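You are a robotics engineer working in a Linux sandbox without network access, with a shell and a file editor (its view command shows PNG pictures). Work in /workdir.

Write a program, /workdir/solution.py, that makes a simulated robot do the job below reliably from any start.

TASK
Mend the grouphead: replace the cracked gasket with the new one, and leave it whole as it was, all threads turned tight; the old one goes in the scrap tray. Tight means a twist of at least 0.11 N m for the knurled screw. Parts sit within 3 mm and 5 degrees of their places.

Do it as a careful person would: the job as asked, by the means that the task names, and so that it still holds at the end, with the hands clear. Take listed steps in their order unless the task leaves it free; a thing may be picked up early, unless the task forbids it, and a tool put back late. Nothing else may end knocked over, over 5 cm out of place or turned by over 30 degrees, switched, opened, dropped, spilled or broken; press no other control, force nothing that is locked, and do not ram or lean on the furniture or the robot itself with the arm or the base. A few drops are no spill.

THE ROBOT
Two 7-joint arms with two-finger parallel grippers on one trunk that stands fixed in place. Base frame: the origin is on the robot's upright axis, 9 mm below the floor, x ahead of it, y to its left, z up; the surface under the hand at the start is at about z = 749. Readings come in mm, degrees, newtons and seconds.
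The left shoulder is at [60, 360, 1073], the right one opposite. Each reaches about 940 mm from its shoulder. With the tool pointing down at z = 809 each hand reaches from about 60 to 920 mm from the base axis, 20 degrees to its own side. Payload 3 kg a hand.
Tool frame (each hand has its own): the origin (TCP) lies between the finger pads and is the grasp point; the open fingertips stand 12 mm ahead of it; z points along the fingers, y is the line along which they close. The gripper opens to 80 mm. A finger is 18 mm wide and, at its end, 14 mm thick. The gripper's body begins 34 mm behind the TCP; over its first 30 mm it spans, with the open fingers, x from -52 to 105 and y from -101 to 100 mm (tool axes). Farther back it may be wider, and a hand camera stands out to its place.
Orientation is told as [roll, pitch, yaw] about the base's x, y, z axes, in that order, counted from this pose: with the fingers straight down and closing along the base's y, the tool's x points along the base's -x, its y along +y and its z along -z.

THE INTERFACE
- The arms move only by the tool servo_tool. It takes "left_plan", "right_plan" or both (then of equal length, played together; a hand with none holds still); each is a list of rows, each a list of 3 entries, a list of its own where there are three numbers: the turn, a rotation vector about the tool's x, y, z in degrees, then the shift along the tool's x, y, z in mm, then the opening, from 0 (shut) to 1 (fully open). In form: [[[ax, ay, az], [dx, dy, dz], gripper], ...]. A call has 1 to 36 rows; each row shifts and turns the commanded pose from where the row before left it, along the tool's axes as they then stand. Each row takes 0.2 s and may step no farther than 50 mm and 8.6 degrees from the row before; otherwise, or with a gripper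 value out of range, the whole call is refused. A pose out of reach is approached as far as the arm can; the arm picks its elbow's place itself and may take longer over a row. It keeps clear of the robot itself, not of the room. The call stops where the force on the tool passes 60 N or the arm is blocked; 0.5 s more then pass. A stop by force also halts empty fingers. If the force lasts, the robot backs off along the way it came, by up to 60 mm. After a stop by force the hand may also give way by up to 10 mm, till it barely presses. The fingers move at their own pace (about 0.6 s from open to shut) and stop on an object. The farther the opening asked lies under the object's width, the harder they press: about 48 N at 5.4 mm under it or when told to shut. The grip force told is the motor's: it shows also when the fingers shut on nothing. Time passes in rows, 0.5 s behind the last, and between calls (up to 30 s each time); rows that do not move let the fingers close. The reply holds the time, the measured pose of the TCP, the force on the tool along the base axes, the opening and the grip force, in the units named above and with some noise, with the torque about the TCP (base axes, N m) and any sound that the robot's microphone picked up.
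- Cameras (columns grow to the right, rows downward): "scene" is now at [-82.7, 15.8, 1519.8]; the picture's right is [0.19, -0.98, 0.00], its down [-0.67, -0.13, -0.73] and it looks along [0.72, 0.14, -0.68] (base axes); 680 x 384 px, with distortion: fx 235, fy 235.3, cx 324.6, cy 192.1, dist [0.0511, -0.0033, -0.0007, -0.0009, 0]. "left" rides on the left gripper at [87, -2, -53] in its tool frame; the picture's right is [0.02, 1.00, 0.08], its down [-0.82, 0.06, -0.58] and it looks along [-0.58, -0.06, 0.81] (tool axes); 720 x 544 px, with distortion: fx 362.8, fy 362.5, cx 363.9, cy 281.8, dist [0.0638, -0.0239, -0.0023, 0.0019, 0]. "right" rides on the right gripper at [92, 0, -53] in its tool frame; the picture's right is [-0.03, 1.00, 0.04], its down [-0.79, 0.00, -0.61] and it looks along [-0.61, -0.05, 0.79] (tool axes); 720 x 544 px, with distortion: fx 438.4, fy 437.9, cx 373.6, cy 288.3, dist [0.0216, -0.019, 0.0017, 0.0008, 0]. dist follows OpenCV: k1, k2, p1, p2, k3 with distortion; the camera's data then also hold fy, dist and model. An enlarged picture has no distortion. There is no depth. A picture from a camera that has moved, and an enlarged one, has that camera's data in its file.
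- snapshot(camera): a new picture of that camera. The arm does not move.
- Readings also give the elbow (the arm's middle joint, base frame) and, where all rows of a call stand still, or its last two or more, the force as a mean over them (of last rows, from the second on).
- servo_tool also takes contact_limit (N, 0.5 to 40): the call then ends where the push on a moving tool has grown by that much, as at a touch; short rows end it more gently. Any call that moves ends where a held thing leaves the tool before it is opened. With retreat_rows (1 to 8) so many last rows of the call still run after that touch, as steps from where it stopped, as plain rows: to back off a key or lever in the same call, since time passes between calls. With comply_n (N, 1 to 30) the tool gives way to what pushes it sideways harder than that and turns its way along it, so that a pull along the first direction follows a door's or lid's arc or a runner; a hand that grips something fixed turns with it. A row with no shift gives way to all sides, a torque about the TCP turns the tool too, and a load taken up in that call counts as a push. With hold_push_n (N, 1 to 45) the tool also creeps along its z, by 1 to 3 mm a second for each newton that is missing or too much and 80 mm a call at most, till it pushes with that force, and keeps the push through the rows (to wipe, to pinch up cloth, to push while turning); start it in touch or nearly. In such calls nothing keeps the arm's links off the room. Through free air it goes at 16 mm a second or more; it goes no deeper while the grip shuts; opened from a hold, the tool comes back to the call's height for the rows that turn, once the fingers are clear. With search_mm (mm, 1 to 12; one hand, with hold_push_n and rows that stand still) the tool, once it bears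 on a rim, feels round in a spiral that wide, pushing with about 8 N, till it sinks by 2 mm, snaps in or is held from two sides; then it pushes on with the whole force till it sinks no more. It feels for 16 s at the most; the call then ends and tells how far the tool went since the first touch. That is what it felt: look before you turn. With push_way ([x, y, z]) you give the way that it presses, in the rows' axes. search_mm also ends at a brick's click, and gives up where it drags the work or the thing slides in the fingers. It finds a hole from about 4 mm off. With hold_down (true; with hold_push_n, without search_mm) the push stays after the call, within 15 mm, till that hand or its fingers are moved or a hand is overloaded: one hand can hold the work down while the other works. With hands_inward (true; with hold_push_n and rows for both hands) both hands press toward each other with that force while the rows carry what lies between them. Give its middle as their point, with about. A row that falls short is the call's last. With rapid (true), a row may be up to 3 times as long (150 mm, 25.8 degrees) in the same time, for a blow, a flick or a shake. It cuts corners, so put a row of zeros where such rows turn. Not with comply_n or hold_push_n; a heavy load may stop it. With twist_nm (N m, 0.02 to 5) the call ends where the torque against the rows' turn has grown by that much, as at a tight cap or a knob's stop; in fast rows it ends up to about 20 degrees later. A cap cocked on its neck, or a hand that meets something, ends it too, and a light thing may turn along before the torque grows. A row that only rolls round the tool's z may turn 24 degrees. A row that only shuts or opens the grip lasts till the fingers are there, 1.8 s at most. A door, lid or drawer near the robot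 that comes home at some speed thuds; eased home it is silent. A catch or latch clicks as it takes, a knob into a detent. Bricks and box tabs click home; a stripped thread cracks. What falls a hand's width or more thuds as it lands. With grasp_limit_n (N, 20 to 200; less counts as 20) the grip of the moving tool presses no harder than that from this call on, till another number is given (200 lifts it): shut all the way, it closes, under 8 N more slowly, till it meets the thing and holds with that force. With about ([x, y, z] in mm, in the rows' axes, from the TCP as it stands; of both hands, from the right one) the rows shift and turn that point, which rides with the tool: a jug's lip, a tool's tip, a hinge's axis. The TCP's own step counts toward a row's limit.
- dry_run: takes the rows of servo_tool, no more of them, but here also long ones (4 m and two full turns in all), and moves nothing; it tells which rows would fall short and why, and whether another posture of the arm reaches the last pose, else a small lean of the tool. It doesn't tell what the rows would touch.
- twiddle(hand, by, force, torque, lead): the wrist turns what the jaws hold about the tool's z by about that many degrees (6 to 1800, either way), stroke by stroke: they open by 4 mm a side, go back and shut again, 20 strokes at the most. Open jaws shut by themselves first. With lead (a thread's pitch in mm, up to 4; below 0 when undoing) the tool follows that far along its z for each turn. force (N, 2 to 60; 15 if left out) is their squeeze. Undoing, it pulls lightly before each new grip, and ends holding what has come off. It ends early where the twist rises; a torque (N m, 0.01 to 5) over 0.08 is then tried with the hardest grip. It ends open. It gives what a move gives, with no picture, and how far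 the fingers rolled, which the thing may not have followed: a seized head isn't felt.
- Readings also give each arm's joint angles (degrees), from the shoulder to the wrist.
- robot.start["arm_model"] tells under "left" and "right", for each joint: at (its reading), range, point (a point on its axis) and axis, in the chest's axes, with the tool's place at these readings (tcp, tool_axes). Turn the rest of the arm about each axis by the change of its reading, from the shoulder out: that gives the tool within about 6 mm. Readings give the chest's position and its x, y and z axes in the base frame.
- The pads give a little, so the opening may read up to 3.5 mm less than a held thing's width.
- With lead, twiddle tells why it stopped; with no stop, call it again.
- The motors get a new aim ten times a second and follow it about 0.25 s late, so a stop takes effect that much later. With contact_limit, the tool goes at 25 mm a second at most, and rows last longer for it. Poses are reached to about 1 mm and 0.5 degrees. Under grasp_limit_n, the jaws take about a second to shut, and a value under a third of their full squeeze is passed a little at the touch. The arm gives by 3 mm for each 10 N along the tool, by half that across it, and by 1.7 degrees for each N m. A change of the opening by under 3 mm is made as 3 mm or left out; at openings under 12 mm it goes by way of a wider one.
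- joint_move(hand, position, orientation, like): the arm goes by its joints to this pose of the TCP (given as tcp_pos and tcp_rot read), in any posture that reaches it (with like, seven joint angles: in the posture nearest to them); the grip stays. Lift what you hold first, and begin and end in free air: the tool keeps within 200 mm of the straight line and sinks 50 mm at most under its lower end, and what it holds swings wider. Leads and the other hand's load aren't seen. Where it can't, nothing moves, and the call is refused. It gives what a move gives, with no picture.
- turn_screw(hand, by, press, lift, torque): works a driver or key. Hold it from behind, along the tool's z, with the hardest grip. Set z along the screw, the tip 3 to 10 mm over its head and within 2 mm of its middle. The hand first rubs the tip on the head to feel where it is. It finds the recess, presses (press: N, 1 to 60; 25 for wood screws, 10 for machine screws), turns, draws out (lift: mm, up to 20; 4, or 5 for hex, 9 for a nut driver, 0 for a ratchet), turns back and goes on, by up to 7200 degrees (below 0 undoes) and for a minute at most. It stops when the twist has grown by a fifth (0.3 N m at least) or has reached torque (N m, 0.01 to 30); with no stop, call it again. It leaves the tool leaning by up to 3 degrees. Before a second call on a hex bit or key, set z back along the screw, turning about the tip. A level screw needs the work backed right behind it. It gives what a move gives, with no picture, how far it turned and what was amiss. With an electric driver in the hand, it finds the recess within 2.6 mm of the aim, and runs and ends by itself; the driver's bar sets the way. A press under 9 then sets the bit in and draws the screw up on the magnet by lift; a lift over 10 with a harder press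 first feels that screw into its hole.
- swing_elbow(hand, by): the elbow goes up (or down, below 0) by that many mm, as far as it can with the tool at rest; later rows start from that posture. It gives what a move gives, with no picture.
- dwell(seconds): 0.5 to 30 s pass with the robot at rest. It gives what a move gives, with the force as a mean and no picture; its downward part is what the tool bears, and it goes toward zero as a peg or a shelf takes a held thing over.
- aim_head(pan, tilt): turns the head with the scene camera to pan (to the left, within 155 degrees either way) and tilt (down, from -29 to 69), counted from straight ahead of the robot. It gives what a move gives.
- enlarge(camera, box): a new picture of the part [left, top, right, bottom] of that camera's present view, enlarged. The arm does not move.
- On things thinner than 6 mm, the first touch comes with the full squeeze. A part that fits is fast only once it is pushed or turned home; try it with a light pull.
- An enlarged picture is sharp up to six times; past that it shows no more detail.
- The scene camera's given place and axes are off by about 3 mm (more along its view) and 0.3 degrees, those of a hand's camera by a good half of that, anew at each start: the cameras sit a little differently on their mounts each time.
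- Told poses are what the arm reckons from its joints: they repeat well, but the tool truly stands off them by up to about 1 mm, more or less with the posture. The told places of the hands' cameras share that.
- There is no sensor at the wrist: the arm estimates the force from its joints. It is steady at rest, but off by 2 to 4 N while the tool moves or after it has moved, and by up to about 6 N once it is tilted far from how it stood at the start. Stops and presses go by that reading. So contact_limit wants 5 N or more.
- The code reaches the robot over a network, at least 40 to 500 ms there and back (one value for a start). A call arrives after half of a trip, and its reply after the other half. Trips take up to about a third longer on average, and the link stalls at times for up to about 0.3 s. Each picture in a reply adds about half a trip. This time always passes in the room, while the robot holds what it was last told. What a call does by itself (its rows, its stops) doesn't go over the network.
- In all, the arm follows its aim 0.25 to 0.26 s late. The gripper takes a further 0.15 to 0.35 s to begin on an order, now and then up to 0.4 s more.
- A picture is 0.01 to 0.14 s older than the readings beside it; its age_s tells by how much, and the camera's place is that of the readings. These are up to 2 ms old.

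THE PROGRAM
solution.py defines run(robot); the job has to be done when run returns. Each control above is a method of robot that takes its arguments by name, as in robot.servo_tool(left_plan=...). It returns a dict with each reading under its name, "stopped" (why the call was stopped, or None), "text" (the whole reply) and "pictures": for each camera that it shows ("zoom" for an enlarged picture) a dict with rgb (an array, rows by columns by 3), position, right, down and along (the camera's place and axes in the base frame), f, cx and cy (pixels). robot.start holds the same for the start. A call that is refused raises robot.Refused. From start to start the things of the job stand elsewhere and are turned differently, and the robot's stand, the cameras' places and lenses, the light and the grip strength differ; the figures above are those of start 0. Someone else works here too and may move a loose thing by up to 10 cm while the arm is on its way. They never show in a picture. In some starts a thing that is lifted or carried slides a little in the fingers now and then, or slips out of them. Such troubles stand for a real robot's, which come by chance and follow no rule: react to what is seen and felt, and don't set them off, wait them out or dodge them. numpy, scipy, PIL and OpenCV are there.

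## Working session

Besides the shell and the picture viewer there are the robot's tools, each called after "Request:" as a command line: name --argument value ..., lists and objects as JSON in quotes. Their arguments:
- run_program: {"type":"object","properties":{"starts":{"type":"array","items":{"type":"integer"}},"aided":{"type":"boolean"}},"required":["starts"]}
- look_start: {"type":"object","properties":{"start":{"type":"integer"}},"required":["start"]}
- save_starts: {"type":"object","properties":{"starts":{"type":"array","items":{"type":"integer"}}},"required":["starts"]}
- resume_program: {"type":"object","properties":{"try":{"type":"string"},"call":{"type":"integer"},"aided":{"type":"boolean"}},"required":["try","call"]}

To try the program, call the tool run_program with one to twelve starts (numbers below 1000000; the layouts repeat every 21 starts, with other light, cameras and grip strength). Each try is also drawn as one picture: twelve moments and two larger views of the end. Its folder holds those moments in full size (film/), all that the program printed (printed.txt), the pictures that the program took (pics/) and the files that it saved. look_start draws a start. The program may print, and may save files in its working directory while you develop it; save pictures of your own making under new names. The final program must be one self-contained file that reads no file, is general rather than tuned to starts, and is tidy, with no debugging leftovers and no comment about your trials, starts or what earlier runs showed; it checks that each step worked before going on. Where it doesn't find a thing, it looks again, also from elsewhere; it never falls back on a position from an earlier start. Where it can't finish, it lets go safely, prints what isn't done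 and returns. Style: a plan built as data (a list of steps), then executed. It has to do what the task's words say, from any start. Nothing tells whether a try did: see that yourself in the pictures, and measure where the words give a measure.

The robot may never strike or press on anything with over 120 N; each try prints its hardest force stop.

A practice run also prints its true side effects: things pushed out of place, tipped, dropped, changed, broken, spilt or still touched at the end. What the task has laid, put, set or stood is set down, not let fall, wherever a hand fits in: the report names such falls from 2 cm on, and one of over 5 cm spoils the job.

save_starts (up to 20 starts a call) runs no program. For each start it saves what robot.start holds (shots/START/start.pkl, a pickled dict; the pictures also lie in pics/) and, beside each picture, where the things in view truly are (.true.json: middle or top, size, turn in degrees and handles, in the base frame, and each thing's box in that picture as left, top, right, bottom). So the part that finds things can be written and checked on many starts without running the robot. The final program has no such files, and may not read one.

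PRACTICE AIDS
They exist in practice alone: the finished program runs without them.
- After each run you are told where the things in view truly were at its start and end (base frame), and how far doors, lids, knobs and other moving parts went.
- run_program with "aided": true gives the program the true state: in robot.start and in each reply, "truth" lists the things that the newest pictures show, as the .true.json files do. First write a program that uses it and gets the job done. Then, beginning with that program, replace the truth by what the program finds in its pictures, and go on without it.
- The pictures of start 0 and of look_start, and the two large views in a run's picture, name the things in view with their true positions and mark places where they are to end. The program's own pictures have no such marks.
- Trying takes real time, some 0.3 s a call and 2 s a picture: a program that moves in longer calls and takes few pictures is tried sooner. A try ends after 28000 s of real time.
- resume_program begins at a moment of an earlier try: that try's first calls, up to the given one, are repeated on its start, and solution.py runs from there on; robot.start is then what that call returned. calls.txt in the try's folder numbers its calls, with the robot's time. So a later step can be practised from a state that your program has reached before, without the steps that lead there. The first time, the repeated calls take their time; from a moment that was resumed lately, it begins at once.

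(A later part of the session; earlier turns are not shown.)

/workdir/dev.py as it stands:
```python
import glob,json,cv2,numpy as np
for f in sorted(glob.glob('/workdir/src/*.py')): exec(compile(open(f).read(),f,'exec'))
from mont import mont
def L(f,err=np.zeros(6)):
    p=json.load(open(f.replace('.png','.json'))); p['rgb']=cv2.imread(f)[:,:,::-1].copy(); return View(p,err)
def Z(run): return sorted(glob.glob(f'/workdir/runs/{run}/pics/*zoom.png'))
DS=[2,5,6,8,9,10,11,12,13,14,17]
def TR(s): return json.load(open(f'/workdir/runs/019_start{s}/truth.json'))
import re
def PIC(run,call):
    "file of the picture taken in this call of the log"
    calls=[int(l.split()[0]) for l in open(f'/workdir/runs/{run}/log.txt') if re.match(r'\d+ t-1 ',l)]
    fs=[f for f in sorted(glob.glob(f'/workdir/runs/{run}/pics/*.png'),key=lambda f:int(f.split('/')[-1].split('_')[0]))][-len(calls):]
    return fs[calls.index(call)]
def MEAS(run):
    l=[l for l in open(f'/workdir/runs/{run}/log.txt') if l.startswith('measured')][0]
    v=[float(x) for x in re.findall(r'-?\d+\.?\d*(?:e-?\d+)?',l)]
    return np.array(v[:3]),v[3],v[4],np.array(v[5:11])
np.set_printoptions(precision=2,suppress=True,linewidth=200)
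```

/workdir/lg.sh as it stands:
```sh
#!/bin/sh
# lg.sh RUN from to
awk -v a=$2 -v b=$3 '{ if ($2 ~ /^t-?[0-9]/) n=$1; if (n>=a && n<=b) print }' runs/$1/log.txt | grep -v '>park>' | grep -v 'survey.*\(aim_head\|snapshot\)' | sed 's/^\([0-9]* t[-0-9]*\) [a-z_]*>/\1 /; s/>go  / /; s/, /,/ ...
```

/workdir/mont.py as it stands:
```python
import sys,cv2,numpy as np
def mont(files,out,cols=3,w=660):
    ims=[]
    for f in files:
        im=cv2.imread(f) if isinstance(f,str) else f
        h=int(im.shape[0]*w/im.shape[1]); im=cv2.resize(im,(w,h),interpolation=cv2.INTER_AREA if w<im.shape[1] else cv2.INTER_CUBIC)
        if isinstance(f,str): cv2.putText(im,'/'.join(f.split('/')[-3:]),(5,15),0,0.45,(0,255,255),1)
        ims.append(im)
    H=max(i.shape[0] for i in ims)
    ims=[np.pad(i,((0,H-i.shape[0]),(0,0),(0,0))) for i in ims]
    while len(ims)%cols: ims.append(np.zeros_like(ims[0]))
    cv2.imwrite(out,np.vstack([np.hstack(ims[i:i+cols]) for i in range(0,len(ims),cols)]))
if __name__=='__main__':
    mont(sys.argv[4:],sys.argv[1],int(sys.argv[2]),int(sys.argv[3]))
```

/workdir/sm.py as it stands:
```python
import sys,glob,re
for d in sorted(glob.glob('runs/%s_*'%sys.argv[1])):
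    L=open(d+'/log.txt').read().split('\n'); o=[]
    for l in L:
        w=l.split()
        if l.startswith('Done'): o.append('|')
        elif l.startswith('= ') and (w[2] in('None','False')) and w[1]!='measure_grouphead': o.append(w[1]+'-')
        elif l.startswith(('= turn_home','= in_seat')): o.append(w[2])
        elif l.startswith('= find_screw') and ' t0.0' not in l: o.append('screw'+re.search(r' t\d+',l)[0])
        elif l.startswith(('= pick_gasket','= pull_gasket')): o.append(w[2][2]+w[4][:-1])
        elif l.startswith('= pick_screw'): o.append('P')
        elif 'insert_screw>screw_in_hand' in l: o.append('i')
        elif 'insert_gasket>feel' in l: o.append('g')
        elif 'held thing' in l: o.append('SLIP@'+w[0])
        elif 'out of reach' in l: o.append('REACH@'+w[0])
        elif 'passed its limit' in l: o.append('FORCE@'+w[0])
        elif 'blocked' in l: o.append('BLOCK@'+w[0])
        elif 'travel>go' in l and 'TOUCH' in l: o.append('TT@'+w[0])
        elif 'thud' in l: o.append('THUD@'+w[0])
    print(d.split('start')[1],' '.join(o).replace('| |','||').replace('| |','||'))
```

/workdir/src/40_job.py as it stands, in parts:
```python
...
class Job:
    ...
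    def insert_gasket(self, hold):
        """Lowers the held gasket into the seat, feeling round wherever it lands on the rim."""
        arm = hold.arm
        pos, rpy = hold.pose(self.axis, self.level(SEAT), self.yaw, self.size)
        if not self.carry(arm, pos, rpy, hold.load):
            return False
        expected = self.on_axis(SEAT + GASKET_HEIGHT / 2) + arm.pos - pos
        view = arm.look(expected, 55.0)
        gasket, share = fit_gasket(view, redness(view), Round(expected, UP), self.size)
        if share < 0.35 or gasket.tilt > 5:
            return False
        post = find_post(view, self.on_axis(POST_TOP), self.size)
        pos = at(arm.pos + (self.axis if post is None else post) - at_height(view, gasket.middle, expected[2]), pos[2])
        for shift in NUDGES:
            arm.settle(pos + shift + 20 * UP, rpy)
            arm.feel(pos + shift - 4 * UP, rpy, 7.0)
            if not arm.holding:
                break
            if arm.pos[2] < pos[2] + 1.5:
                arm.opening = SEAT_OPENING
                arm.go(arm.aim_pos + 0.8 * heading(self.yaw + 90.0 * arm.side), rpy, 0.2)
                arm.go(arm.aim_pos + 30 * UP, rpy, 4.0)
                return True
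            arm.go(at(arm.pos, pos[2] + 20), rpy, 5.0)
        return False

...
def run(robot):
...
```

Request:
run_program --starts '[126,128,131,132,134,135,140,136]'

```text
start 126: the program ran to its end; ended at 1012 s after 339 calls; force stops 0; side effects: none; picture: runs/043_start126/film.png
truly, at the start (base frame, mm): new gasket middle [834.0, -147.0, 753.0], turned 120.0 degrees; group screen middle [780.0, 75.0, 815.0], turned -81.0 degrees; knurled screw middle [780.0, 75.0, 823.0], turned -81.0 degrees; cracked gasket middle [780.0, 75.0, 802.0], turned -81.0 degrees; scrap tray top [725.0, 311.0, 753.0], turned -86.0 degrees; screw holder middle [655.0, -56.0, 774.0], turned -105.0 degrees; scrap tray middle [725.0, 311.0, 763.0], turned -86.0 degrees; returned grouphead middle [807.0, 79.0, 789.0], turned -81.0 degrees
truly, at the end (base frame, mm): new gasket middle [780.0, 75.0, 802.0], turned 64.0 degrees; group screen middle [781.0, 74.0, 815.0], turned -81.0 degrees; knurled screw middle [780.0, 74.0, 823.0], turned -18.0 degrees; cracked gasket middle [727.0, 308.0, 757.0], turned -40.0 degrees; scrap tray top [725.0, 310.0, 753.0], turned -86.0 degrees
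Done: clear the hands.

start 128: the program ran to its end; ended at 881 s after 400 calls; force stops 0; side effects: none; picture: runs/043_start128/film.png
truly, at the start (base frame, mm): 
truly, at the end (base frame, mm): new gasket middle [783.0, -9.0, 785.0], turned 169.0 degrees; group screen middle [599.0, 124.0, 741.0], turned 159.0 degrees; knurled screw middle [595.0, 121.0, 748.0], turned 14.0 degrees; cracked gasket middle [713.0, 246.0, 742.0], turned -110.0 degrees; scrap tray top [712.0, 248.0, 737.0], turned -67.0 degrees
Stopped: the screw does not come out of the screen. Not done: take the screw out of the screen; put back the s

start 131: the program ran to its end; ended at 668 s after 280 calls; force stops 0; side effects: none; picture: runs/043_start131/film.png
truly, at the start (base frame, mm): new gasket middle [857.0, -161.0, 747.0], turned 165.0 degrees; group screen middle [791.0, 78.0, 808.0], turned -83.0 degrees; knurled screw middle [791.0, 78.0, 816.0], turned -83.0 degrees; cracked gasket middle [791.0, 78.0, 796.0], turned -83.0 degrees; scrap tray top [754.0, 337.0, 747.0], turned -77.0 degrees; scrap tray middle [754.0, 337.0, 756.0], turned -77.0 degrees; screw holder middle [711.0, -117.0, 751.0], turned -62.0 degrees; returned grouphead middle [817.0, 81.0, 783.0], turned -83.0 degrees
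truly, at the end (base frame, mm): new gasket middle [791.0, 78.0, 796.0], turned -160.0 degrees; group screen middle [687.0, 127.0, 750.0], turned -148.0 degrees; knurled screw middle [612.0, 320.0, 752.0], turned 41.0 degrees; cracked gasket middle [758.0, 335.0, 751.0], turned -33.0 degrees; scrap tray top [755.0, 337.0, 747.0], turned -77.0 degrees
Stopped: the screen is nowhere to be seen. Not done: put back the screen; put back the screw; turn the screw t

start 132: the program ran to its end; ended at 790 s after 323 calls; force stops 0; side effects: none; picture: runs/043_start132/film.png
truly, at the start (base frame, mm): new gasket middle [813.0, -184.0, 748.0], turned -122.0 degrees; group screen middle [793.0, -33.0, 812.0], turned -90.0 degrees; knurled screw middle [793.0, -33.0, 820.0], turned -90.0 degrees; cracked gasket middle [793.0, -33.0, 799.0], turned -90.0 degrees; scrap tray top [775.0, 194.0, 748.0], turned -104.0 degrees; scrap tray middle [775.0, 194.0, 757.0], turned -104.0 degrees; screw holder middle [700.0, -205.0, 752.0], turned -137.0 degrees
truly, at the end (base frame, mm): new gasket middle [793.0, -33.0, 799.0], turned -164.0 degrees; group screen middle [793.0, -33.0, 812.0], turned -86.0 degrees; knurled screw middle [793.0, -33.0, 820.0], turned -94.0 degrees; cracked gasket middle [776.0, 192.0, 752.0], turned -98.0 degrees; scrap tray top [776.0, 194.0, 748.0], turned -104.0 degrees
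Done: clear the hands.

start 134: the program ran to its end; ended at 1033 s after 369 calls; force stops 0; side effects: none; picture: runs/043_start134/film.png
truly, at the start (base frame, mm): new gasket middle [903.0, -219.0, 752.0], turned -131.0 degrees; group screen middle [790.0, -77.0, 813.0], turned -87.0 degrees; knurled screw middle [790.0, -77.0, 821.0], turned -87.0 degrees; cracked gasket middle [790.0, -77.0, 800.0], turned -87.0 degrees; scrap tray top [773.0, 160.0, 751.0], turned -98.0 degrees; screw holder middle [741.0, -265.0, 773.0], turned 111.0 degrees; returned grouphead middle [816.0, -76.0, 787.0], turned -87.0 degrees; scrap tray middle [773.0, 160.0, 760.0], turned -98.0 degrees
truly, at the end (base frame, mm): new gasket middle [789.0, -77.0, 800.0], turned -137.0 degrees; group screen middle [790.0, -76.0, 813.0], turned -88.0 degrees; knurled screw middle [789.0, -77.0, 821.0], turned -3.0 degrees; cracked gasket middle [776.0, 162.0, 755.0], turned -105.0 degrees; scrap tray top [773.0, 159.0, 751.0], turned -98.0 degrees
Done: clear the hands.

start 135: the program ran to its end; ended at 891 s after 359 calls; force stops 0; side effects: none; picture: runs/043_start135/film.png
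truly, at the start (base frame, mm): new gasket middle [865.0, -214.0, 750.0], turned -60.0 degrees; group screen middle [779.0, -74.0, 809.0], turned -81.0 degrees; knurled screw middle [779.0, -74.0, 816.0], turned -81.0 degrees; cracked gasket middle [779.0, -74.0, 797.0], turned -81.0 degrees; scrap tray top [711.0, 170.0, 749.0], turned -92.0 degrees; scrap tray middle [711.0, 170.0, 759.0], turned -92.0 degrees; screw holder middle [753.0, -272.0, 770.0], turned 102.0 degrees; returned grouphead middle [804.0, -71.0, 784.0], turned -81.0 degrees
truly, at the end (base frame, mm): new gasket middle [779.0, -74.0, 797.0], turned -60.0 degrees; group screen middle [779.0, -74.0, 809.0], turned -81.0 degrees; knurled screw middle [779.0, -74.0, 816.0], turned 31.0 degrees; cracked gasket middle [709.0, 169.0, 753.0], turned -90.0 degrees; scrap tray top [711.0, 170.0, 749.0], turned -92.0 degrees
Done: clear the hands.

start 140: the program ran to its end; ended at 850 s after 320 calls; force stops 0; side effects: none; picture: runs/043_start140/film.png
truly, at the start (base frame, mm): new gasket middle [884.0, -110.0, 736.0], turned -153.0 degrees; group screen middle [754.0, 40.0, 793.0], turned -88.0 degrees; knurled screw middle [754.0, 40.0, 801.0], turned -88.0 degrees; cracked gasket middle [754.0, 40.0, 782.0], turned -88.0 degrees; scrap tray top [720.0, 264.0, 736.0], turned -95.0 degrees; screw holder middle [705.0, -101.0, 740.0], turned -144.0 degrees; scrap tray middle [720.0, 264.0, 747.0], turned -95.0 degrees; returned grouphead middle [779.0, 41.0, 769.0], turned -88.0 degrees
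truly, at the end (base frame, mm): new gasket middle [754.0, 40.0, 782.0], turned 168.0 degrees; group screen middle [754.0, 39.0, 793.0], turned -89.0 degrees; knurled screw middle [754.0, 40.0, 801.0], turned 42.0 degrees; cracked gasket middle [723.0, 261.0, 740.0], turned -50.0 degrees; scrap tray top [720.0, 264.0, 736.0], turned -95.0 degrees
Done: clear the hands.

start 136: the program ran to its end; ended at 935 s after 388 calls; force stops 0; side effects: none; picture: runs/043_start136/film.png
truly, at the start (base frame, mm): new gasket middle [859.0, -396.0, 753.0], turned -179.0 degrees; group screen middle [781.0, -137.0, 812.0], turned -94.0 degrees; knurled screw middle [781.0, -137.0, 820.0], turned -94.0 degrees; cracked gasket middle [781.0, -137.0, 800.0], turned -94.0 degrees; scrap tray top [765.0, 110.0, 753.0], turned -93.0 degrees; scrap tray middle [765.0, 110.0, 762.0], turned -93.0 degrees; screw holder middle [694.0, -335.0, 757.0], turned -142.0 degrees; returned grouphead middle [806.0, -139.0, 787.0], turned -94.0 degrees
truly, at the end (base frame, mm): new gasket middle [780.0, -137.0, 800.0], turned 159.0 degrees; group screen middle [780.0, -137.0, 812.0], turned -94.0 degrees; knurled screw middle [781.0, -136.0, 820.0], turned -28.0 degrees; cracked gasket middle [761.0, 109.0, 757.0], turned -100.0 degrees; scrap tray top [765.0, 110.0, 753.0], turned -93.0 degrees; screw holder middle [694.0, -335.0, 757.0], turned -142.0 degrees
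Done: clear the hands.
```

```bash
cd /workdir; python3 sm.py 043; for s in 128 131; do echo == $s; awk '/Done: fit the new/{f=1} f' runs/043_start$s/log.txt | grep '^= \(find_scre\|pick\|see\|carry\)\|pick_screw>g\|pick_screen>g' | sed 's/, /,/g; s/stand_screw_aside>//' | cut -c1-140 | head -24; done
```

```text
126 |||| l0 0.27 || r0 l0 g 1.00 | P || P i | 0.25 ||
128 ||| carry- deliver- find_post- find_post- find_screen- find_screen- carry- deliver- find_post- find_post- find_screen- find_screen- find_screen- | r0 0.29 | find_gasket- l0 | r0 g 1.00 | P find_screen- find_screen- P find_screen- find_screen- P find_screen- find_screen- P find_screen- find_screen-
131 |||| l0 0.05 || r0 l0 g g g 1.00 | P | SLIP@240 carry- carry- deliver- find_screen- find_screen- find_screen- find_screen- find_screen- find_screen- find_screen- find_screen- find_screen- find_screen- find_screen- find_screen- find_screen- find_screen- find_screen- find_screen-
132 |||| r0 0.46 | find_gasket- l0 | r0 g 1.00 | P || P i | 0.30 ||
134 |||| r0 0.61 | find_gasket- l0 | r24 r0 g g 1.00 | P || P i | 0.26 ||
135 |||| r0 0.41 | find_gasket- l0 | r16 r0 g g g 1.00 | P || P i | 0.28 ||
136 |||| r0 0.34 | find_gasket- l0 | r32 r0 g g g g g 1.00 | P || P i | 0.25 ||
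140 |||| l0 0.39 || r24 l0 g 1.00 | P || P i | 0.27 ||
== 128
= find_screen (R([ 655.61 -115.26  748.52] t0.1 b46) #232 #232)
= see_screen R([ 655.68 -115.23  748.38] t0.0 b0)
272 t635 pick_screw>go  r [655.3,-115.1,762.5] [0.1,0.0,14.3] w29.7 F[-0.2,-0.9,-0.8] M0.14 e1246  
273 t637 pick_screw>grip  r [655.3,-115.0,763.0] [0.1,-0.1,14.3] w16.5 F[-0.1,-1.1,-0.2] M0.14 e1246  
= pick_screw -0.00
= carry True
= find_screw R([626.66  -3.86 752.42] t0.0 b0)
= find_screen None
= find_screen None
= find_screen (R([621.71  -5.27 748.32] t0.2 b29) #204 #204)
= find_screen (R([621.14  -4.75 748.51] t0.2 b39) #228 #228)
= see_screen R([621.2   -4.71 748.38] t0.0 b0)
306 t698 pick_screw>go  r [627.1,-3.3,761.5] [0.1,0.1,14.7] w29.9 F[1.6,0.7,-1.2] M0.12 e1228  
307 t700 pick_screw>grip  r [627.0,-3.2,761.9] [0.1,0.0,14.7] w16.7 F[2.2,0.8,-0.8] M0.13 e1229  
= pick_screw -0.00
= carry True
= find_screw R([600.32 109.39 752.44] t0.0 b0)
= find_screen None
= find_screen None
= find_screen (R([596.82 113.32 748.28] t0.2 b60) #159 #159)
= find_screen (R([596.86 113.52 748.41] t0.1 b59) #234 #234)
= see_screen R([596.87 113.53 748.38] t0.0 b0)
340 t765 pick_screw>go  r [600.5,109.5,761.7] [-0.3,0.0,14.5] w29.9 F[0.6,-1.3,-1.2] M0.24 e1191  
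341 t767 pick_screw>grip  r [600.5,109.4,761.8] [-0.3,0.0,14.5] w16.7 F[0.7,-1.4,-1.1] M0.24 e1191  
== 131
= find_screen (R([640.46 207.44 758.63] t0.3 b65) #243 #243)
= see_screen R([640.62 207.39 758.32] t0.0 b0)
202 t529 pick_screw>go  l [640.4,208.2,773.1] [0.1,-0.1,7.1] w30.4 F[0.8,1.5,0.2] M0.31 e1277  
203 t531 pick_screw>grip  l [640.3,208.2,773.0] [0.1,-0.1,7.1] w16.8 F[0.8,1.5,0.1] M0.30 e1277  
= pick_screw -0.00
= carry True
= find_screw R([612.93 320.1  756.79] t0.0 b0)
= find_screen (R([640.46 207.18 758.45] t0.3 b27) #256 #256)
= see_screen R([640.53 207.16 758.32] t0.0 b0)
= find_screen (R([640.43 207.31 758.45] t0.2 b97) #256 #256)
= see_screen R([640.5  207.29 758.32] t0.0 b0)
= find_screen (R([640.6  207.25 758.17] t0.1 b-160) #256 #256)
= see_screen R([640.52 207.28 758.32] t0.0 b0)
237 t597 refit_screen>pick_screen>go  l [640.0,206.0,760.3] [0.0,0.0,6.7] w70.0 F[0.5,-1.0,2.0] M0.30 e1268  
238 t599 refit_screen>pick_screen>grip  l [640.0,206.1,760.2] [0.1,-0.1,6.7] w55.8 F[0.5,-1.0,1.9] M0.30 e1269  
= carry False
= carry False
= find_screen None
= find_screen None
= find_screen None
= find_screen None
= find_screen None
= find_screen None
= find_screen None
```

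```bash
cd /workdir && ./lg.sh 043_start131 238 250 230; awk '/Done: undo/{f=1} /Done: lift/{f=0} f' runs/043_start128/log.txt | grep -v 'travel\|survey\|enlarge\|tray' | sed 's/remove_screen>//; s/lay_screen_aside>//; s/, /,/g' | cut -c1-150
```

```text
238 t599 pick_screen>grip  l [640.0,206.1,760.2] [0.1,-0.1,6.7] w55.8 F[0.5,-1.0,1.9] M0.30 e1269  
239 t601 place_screen>carry l [639.3,205.9,834.1] [0.1,0.0,6.7] w55.8 F[1.1,0.5,-1.4] M0.04 e1309  
240 t604 place_screen>carry  l [755.0,108.7,835.0] [0.0,0.3,7.0] w46.1 F[0.0,0.7,-0.3] M0.21 e1209 row 10: the held thing left the tool 
= carry False
241 t605 lay_screen_aside>deliver>carry l [755.3,108.5,849.3] [0.0,0.2,7.0] w26.2 F[0.0,1.4,-2.8] M-0.01 e1216  
= carry False
= deliver False
242 t606 lay_screen_aside>put_down l [754.9,108.6,842.4] [0.0,0.2,7.0] w0.0 F[1.0,-0.9,0.1] M0.15 e1213 row 4: TOUCH 
243 t608 lay_screen_aside>put_down>let_go>grip  l [754.9,108.6,842.4] [0.0,0.2,7.0] w10.0 F[1.0,-0.9,0.1] M0.13 e1213  
244 t609 lay_screen_aside>put_down>let_go l [755.0,108.8,867.1] [0.0,0.2,7.0] w10.0 F[-0.3,0.5,-1.8] M-0.15 e1225  
245 t610 see_screen>screen_near>look_at>travel>rise l [754.9,108.6,869.1] [0.0,0.2,7.0] w10.0 F[-2.5,-0.6,-2.3] M-0.12 e1225  
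246 t612 see_screen>screen_near>look_at>travel l [755.1,109.2,869.6] [0.1,0.3,-20.1] w10.0 F[-0.9,0.9,1.6] M-0.02 e1226  
247 t614 see_screen>screen_near>look_at>travel>grip  l [755.1,109.1,869.5] [0.1,0.3,-20.0] w80.1 F[-1.7,0.9,1.9] M0.00 e1226  
248 t-1 see_screen>screen_near>look_at>look>enlarged enlarge 
= find_screen None
249 t617 see_screen>screen_near>look_at>travel l [755.1,109.1,869.3] [0.1,-0.1,-89.8] w80.1 F[0.7,-1.1,0.6] M0.08 e1225  
250 t-1 see_screen>screen_near>look_at>look>enlarged enlarge 
= find_screen None
Done: undo the knurled screw.
= find_screen (R([782.01  -9.48 805.03] t0.2 b131) #205 #205)
= see_screen R([782.17  -9.39 804.8 ] t0.0 b0)
87 t313 pick_screen>go  r [781.9,-9.5,806.0] [-0.1,-0.2,14.5] w69.1 F[0.6,-0.2,-2.2] M0.09 e1077  
88 t316 pick_screen>grip  r [782.0,-9.5,805.9] [-0.1,-0.2,14.5] w54.8 F[0.6,-0.2,-2.2] M0.09 e1077  
89 t317 deliver>carry>go  r [780.4,-10.2,815.5] [-0.1,0.2,14.5] w54.8 F[4.9,0.4,-16.9] M0.08 e1090  
= carry False
= deliver False
90 t319 put_down>go  r [782.1,-9.2,809.3] [-0.1,0.0,14.5] w54.8 F[0.0,0.9,-0.7] M0.21 e1075 stopped in row 8 (right hand): TOUCH 
91 t320 put_down>let_go>grip  r [782.1,-9.2,809.3] [-0.1,0.0,14.5] w63.8 F[-0.1,0.7,-1.3] M0.22 e1075  
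92 t322 put_down>let_go>go  r [781.8,-9.5,834.6] [-0.1,0.0,14.5] w63.8 F[1.2,1.8,-1.9] M0.15 e1097  
= find_post None
= find_post None
= find_screen None
= find_screen None
= find_screen (R([783.46  -8.97 804.64] t0.1 b50) #212 #212)
= find_screen (R([783.42  -9.1  804.76] t0.1 b142) #205 #205)
= see_screen R([783.39  -9.12 804.8 ] t0.0 b0)
116 t359 pick_screen>go  r [783.4,-9.6,805.8] [0.0,0.2,14.6] w69.7 F[1.0,-0.1,-0.9] M0.30 e1056  
117 t361 pick_screen>grip  r [783.2,-9.0,805.8] [0.1,0.1,14.7] w54.8 F[2.2,0.0,-2.5] M0.12 e1062  
118 t362 deliver>carry>go  r [781.9,-9.9,815.3] [0.0,0.5,14.7] w55.2 F[-0.6,0.2,-18.0] M0.14 e1076  
= carry False
= deliver False
119 t364 put_down>go  r [784.1,-8.5,813.4] [0.2,-0.3,14.7] w54.1 F[1.4,-0.2,-0.8] M0.22 e1073 stopped in row 6 (right hand): TOUCH 
120 t365 put_down>let_go>grip  r [783.3,-9.2,813.6] [0.2,-0.3,14.7] w63.1 F[1.2,0.2,-1.3] M0.01 e1080  
121 t367 put_down>let_go>go  r [783.6,-9.2,838.4] [0.2,-0.3,14.7] w63.1 F[0.1,-0.1,-1.5] M0.12 e1097  
= find_post None
= find_post None
= find_screen None
= find_screen None
= find_screen None
= find_screen (R([775.23 -10.56 809.21] t31.6 b-169) #153 #153)
= find_screen (R([775.03 -10.26 809.1 ] t31.7 b-169) #235 #235)
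= see_screen R([775.03 -10.26 809.1 ] t31.7 b-169)
147 t411 pick_screen>go  r [773.8,-10.5,810.7] [-1.7,-31.5,14.1] w69.1 F[2.4,1.1,-3.3] M0.35 e1184  
148 t413 pick_screen>grip  r [773.8,-10.0,810.4] [-2.2,-31.4,14.8] w53.9 F[3.1,1.9,-3.2] M0.26 e1184  
149 t415 deliver>carry>go  r [773.6,-10.2,842.7] [-2.2,-31.5,14.9] w53.9 F[2.6,1.7,-3.8] M-0.08 e1205  
150 t417 deliver>carry  r [655.4,-115.9,789.5] [-0.2,0.0,14.4] w53.9 F[1.3,-1.8,-2.5] M0.16 e1262  
= carry True
151 t420 deliver>go  r [656.5,-115.4,755.9] [0.1,-0.1,14.5] w53.9 F[0.8,0.0,-0.7] M0.27 e1241  
152 t422 deliver>feel>go  r [656.7,-115.2,750.3] [0.0,-0.3,14.4] w53.9 F[1.4,0.4,-2.1] M0.25 e1238 stopped in row 8 (right hand): TOUCH 
153 t423 deliver>let_go>grip  r [655.9,-115.3,750.2] [0.0,-0.3,14.5] w62.9 F[1.6,0.5,-2.0] M0.23 e1238  
154 t424 deliver>let_go>go  r [655.9,-115.2,775.5] [0.0,-0.3,14.4] w62.9 F[-1.3,-0.7,-2.9] M0.21 e1254  
= deliver True
= find_post [782.02  -8.39 802.81]
= find_post [782.42  -9.09 802.81]
```

```bash
cd /workdir && awk '/Done: measure/{f=1} /Done: undo/{f=0} f' runs/043_start128/log.txt | grep -v 'travel' | sed 's/undo_screw>//;  s/, /,/g' | cut -c1-250; for s in 126 131 132 134 135 136 140; do grep 'undo_screw>twiddle\|undo_screw>feel>go' runs/043_start$s/log.txt | sed 's/.*fingers rolled: \([-0-9]*\).*/\1/; s/.*\] w\([0-9.]*\) F\(.*\) M.*/F\2/' | tr '\n' ' '; grep measured runs/043_start$s/log.txt | cut -d']' -f2 | cut -c1-6; done; python3 - <<'E'
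from dev import *
import subprocess
r='043_start131'
c=[int(l.split()[0]) for l in open(f'runs/{r}/log.txt') if 'see_screen>screen_near>look_at>look' in l and int(l.split()[0])>245]
r2='043_start128'
c2=[int(l.split()[0]) for l in open(f'runs/{r2}/log.txt') if 'see_screen>screen_near>look_at>look' in l]
print(c,c2)
subprocess.run(['python3','mont.py','m.png','3','480',PIC(r,c[2]),PIC(r,c[6]),PIC(r,c[7]),PIC(r2,c2[0]),PIC(r2,c2[9]),PIC(r2,c2[10])])
E
```

```text
Done: measure the grouphead.
49 t78 feel_head>feel>go  r [782.7,-8.7,827.2] [-0.1,0.0,14.4] w2.2 F[0.7,-0.1,-0.4] M0.20 e1086 stopped in row 12 (right hand): TOUCH 
= feel_head 0.07
52 t82 straddle_head>go  r [782.9,-8.8,818.9] [-0.1,0.0,14.4] w30.1 F[0.6,0.1,-1.5] M0.27 e1079  
53 t148 twiddle twiddle r [782.5,-9.3,821.5] [0.1,0.4,-143.8] w26.6 F[0.0,-0.2,-1.8] M0.24 e1087  fingers rolled: -920.0 strokes: 6
58 t162 feel_head>feel>go  r [782.1,-9.2,829.7] [0.1,-0.1,14.6] w3.3 F[1.5,-0.1,-1.0] M0.20 e1095 stopped in row 10 (right hand): TOUCH 
= feel_head 2.57
61 t165 straddle_head>go  r [782.8,-9.5,821.6] [0.1,-0.1,14.6] w30.1 F[1.8,0.5,0.3] M0.11 e1086  
62 t231 twiddle twiddle r [782.0,-9.3,826.4] [0.2,-0.3,-144.2] w26.0 F[-0.1,0.3,-1.3] M0.14 e1082  fingers rolled: -920.0 strokes: 6
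67 t243 feel_head>feel>go  r [781.7,-9.2,832.3] [0.1,-0.1,14.7] w2.2 F[0.6,-0.5,-0.4] M0.23 e1097 stopped in row 8 (right hand): TOUCH 
= feel_head 5.17
70 t247 straddle_head>go  r [782.8,-9.2,824.7] [-0.3,0.1,14.7] w30.1 F[-0.4,0.2,-1.6] M0.18 e1083  
71 t284 twiddle twiddle r [781.7,-10.5,834.3] [0.4,-0.1,-144.9] w16.5 F[0.0,-0.7,-2.4] M0.10 e1095 it has come off its thread and is still held fingers rolled: -560.0 strokes: 4
72 t286 feel>go  r [781.9,-9.3,826.7] [0.4,-0.1,-144.9] w16.1 F[0.8,0.8,-1.4] M0.29 e1086 stopped in row 8 (right hand): TOUCH 
73 t288 let_go>grip  r [781.9,-9.4,826.7] [0.4,-0.1,-144.9] w25.1 F[-0.7,0.0,-1.6] M0.21 e1086  
74 t289 let_go>go  r [782.2,-8.9,851.8] [0.4,-0.1,-144.9] w25.1 F[0.1,0.9,-1.7] M0.22 e1100  
-800 -800 -800 -260 F[0.0, -0.8, -0.1]  1.026
-800 -800 -800 F[0.4, 0.4, 2.5]  1.010
-940 -940 F[-0.5, 0.3, -0.9]  1.054
-941 -940 -760 F[-0.4, 0.1, 1.4]  1.014
-940 -940 -220 F[0.6, 0.9, 1.3]  0.978
-950 -950 -230 F[0.8, -0.5, 0.2]  0.966
-800 -800 -440 F[-0.4, 0.6, -0.7]  0.950
[248, 250, 252, 254, 256, 258, 260, 262, 264, 266, 268, 270, 272, 274, 276, 278] [83, 106, 108, 110, 112, 135, 137, 139, 141, 143, 262, 290, 292, 294, 296, 324, 326, 328, 330, 358, 360, 362, 364, 392, 394, 396, 398]
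```

View /workdir/m.png

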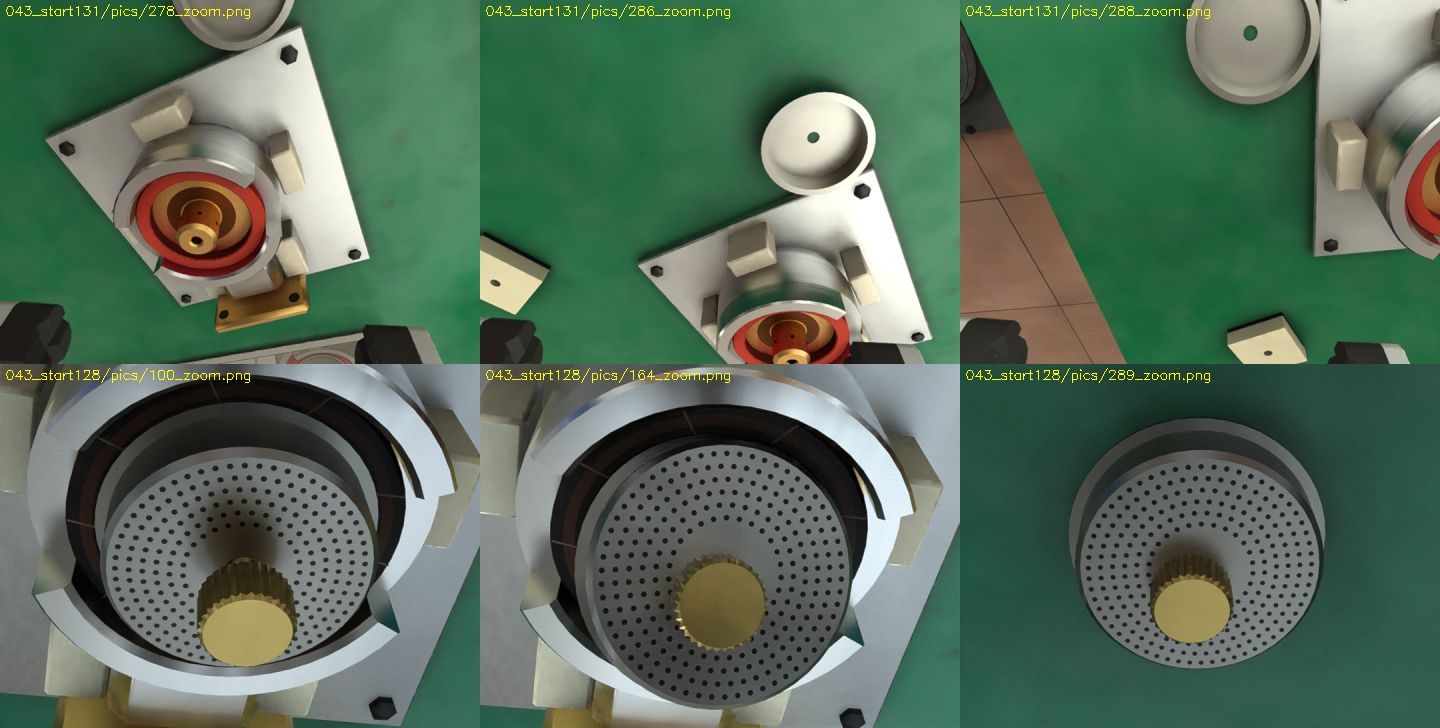

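```bash
cd /workdir
for s in 040_start120 040_start121 040_start122 040_start123 040_start124 040_start125 043_start126 043_start128 043_start131 043_start132 043_start134 043_start135 043_start136 043_start140; do echo $s $(grep measured runs/$s/log.txt | cut -d']' -f1 | cut -c10-); awk '/insert_gasket>carry/{f=1} /= insert_gasket/{f=0} f' runs/$s/log.txt | grep 'insert_gasket>carry  \|= fit_gasket\|= find_post\|insert_gasket>feel' | sed 's/.*carry  . \(\[[^]]*\]\).*/C\1/; s/.*feel>go  . \(\[[^]]*\]\).*/\1/; s/= fit_gasket//; s/= find_post/P/; s/, /,/g; s/  */ /g' | tr '\n' ' '; echo; done
```

```text
040_start120 [ 751.87 -210.06 742.12
C[743.2,-241.0,833.2]  (R([ 751.53 -209.76 821.82] t0.6 b-156) 0.81) P [ 752.22 -209.62 811.42] [745.7,-240.7,817.0] [746.0,-240.9,817.4] [744.6,-240.8,804.3] 
040_start121 [ 768.23 -116.33 734.75
C[766.6,-150.9,831.3]  (R([ 768.4 -116.32 820.85] t1.0 b-165) 0.80) P [ 768.48 -115.98 809.86] [767.4,-150.9,814.9] [768.5,-150.3,815.5] [766.5,-150.4,800.8] 
040_start122 [750.31 7.6 749.74
C[748.7,40.6,843.4]  (R([751.59 7.91 832.27] t0.4 b-177) 0.76) P [750.51 7.9 821.84] [749.1,40.3,827.2] [750.0,39.8,827.3] [747.8,40.8,813.8] 
040_start123 [766. 6.05 740.35
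C[769.0,41.3,836.0]  (R([766.48 6.95 825.24] t0.7 b140) 0.69) P [766.4 5.95 814.78] [769.9,40.0,805.9] 
040_start124 [752.85 244.11 730.24
C[745.9,276.3,823.1]  (R([753.76 244.72 811.76] t1.0 b161) 0.79) P [753.04 244.36 801.76] [746.6,276.5,801.8] [748.1,275.4,805.5] [745.6,276.2,794.6] 
040_start125 [773.54 71.43 733.12
C[773.9,102.3,819.7]  (R([774.36 72.38 808.95] t0.4 b125) 0.79) P [773.65 71.78 798.43] [774.3,101.7,792.3] 
043_start126 [779.96 74.61 748.49
C[773.9,107.5,842.4]  (R([780.15 74.89 831.98] t0.7 b155) 0.81) P [780.06 74.36 820.35] [774.1,106.8,812.4] 
043_start128 [782.52 -8.89 733.28
C[790.2,-40.1,824.6]  (R([782.74 -9.11 813.58] t1.2 b-153) 0.80) P [782.32 -8.64 802.81] [791.2,-38.8,795.1] 
043_start131 [791.3 77.87 742.97
C[787.2,110.1,835.2]  (R([791.74 78.77 824.35] t1.0 b160) 0.69) P [792.15 78.07 813.68] [788.4,109.7,818.9] [789.6,109.6,819.3] [787.3,109.7,806.2] 
043_start132 [793.37 -34.88 742.85
C[793.0,-68.5,837.6]  (R([794.2 -34.83 827.04] t0.5 b-175) 0.80) P [793.57 -34.98 816.69] [793.3,-68.7,807.9] 
043_start134 [789.63 -76.75 747.82
C[790.4,-109.7,840.2]  (R([790.27 -77.44 830.16] t1.0 b-96) 0.79) P [789.63 -76.65 818.87] [790.1,-109.3,823.3] [790.4,-109.0,811.1] 
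043_start135 [778.86 -74.22 745.34
C[783.5,-106.1,834.8]  (R([778.76 -75.07 822.45] t0.2 b127) 0.78) P [778.61 -74.17 813.84] [786.2,-104.6,819.9] [787.0,-103.6,820.8] [784.2,-104.1,808.4] 
043_start136 [ 780.7 -136.78 749.51
C[777.5,-168.5,838.9]  (R([ 780.82 -137.23 828.06] t0.7 b-154) 0.81) P [ 781.4 -136.93 817.17] [779.3,-168.1,822.1] [780.0,-168.0,823.1] [777.9,-168.3,823.3] [780.1,-166.8,822.6] [777.8,-168.7,810.3] 
043_start140 [754.32 39.84 731.94
C[752.3,70.2,820.6]  (R([754.33 40.33 810.43] t0.2 b117) 0.79) P [754.82 38.89 798.5 ] [752.2,69.4,792.7] 
```

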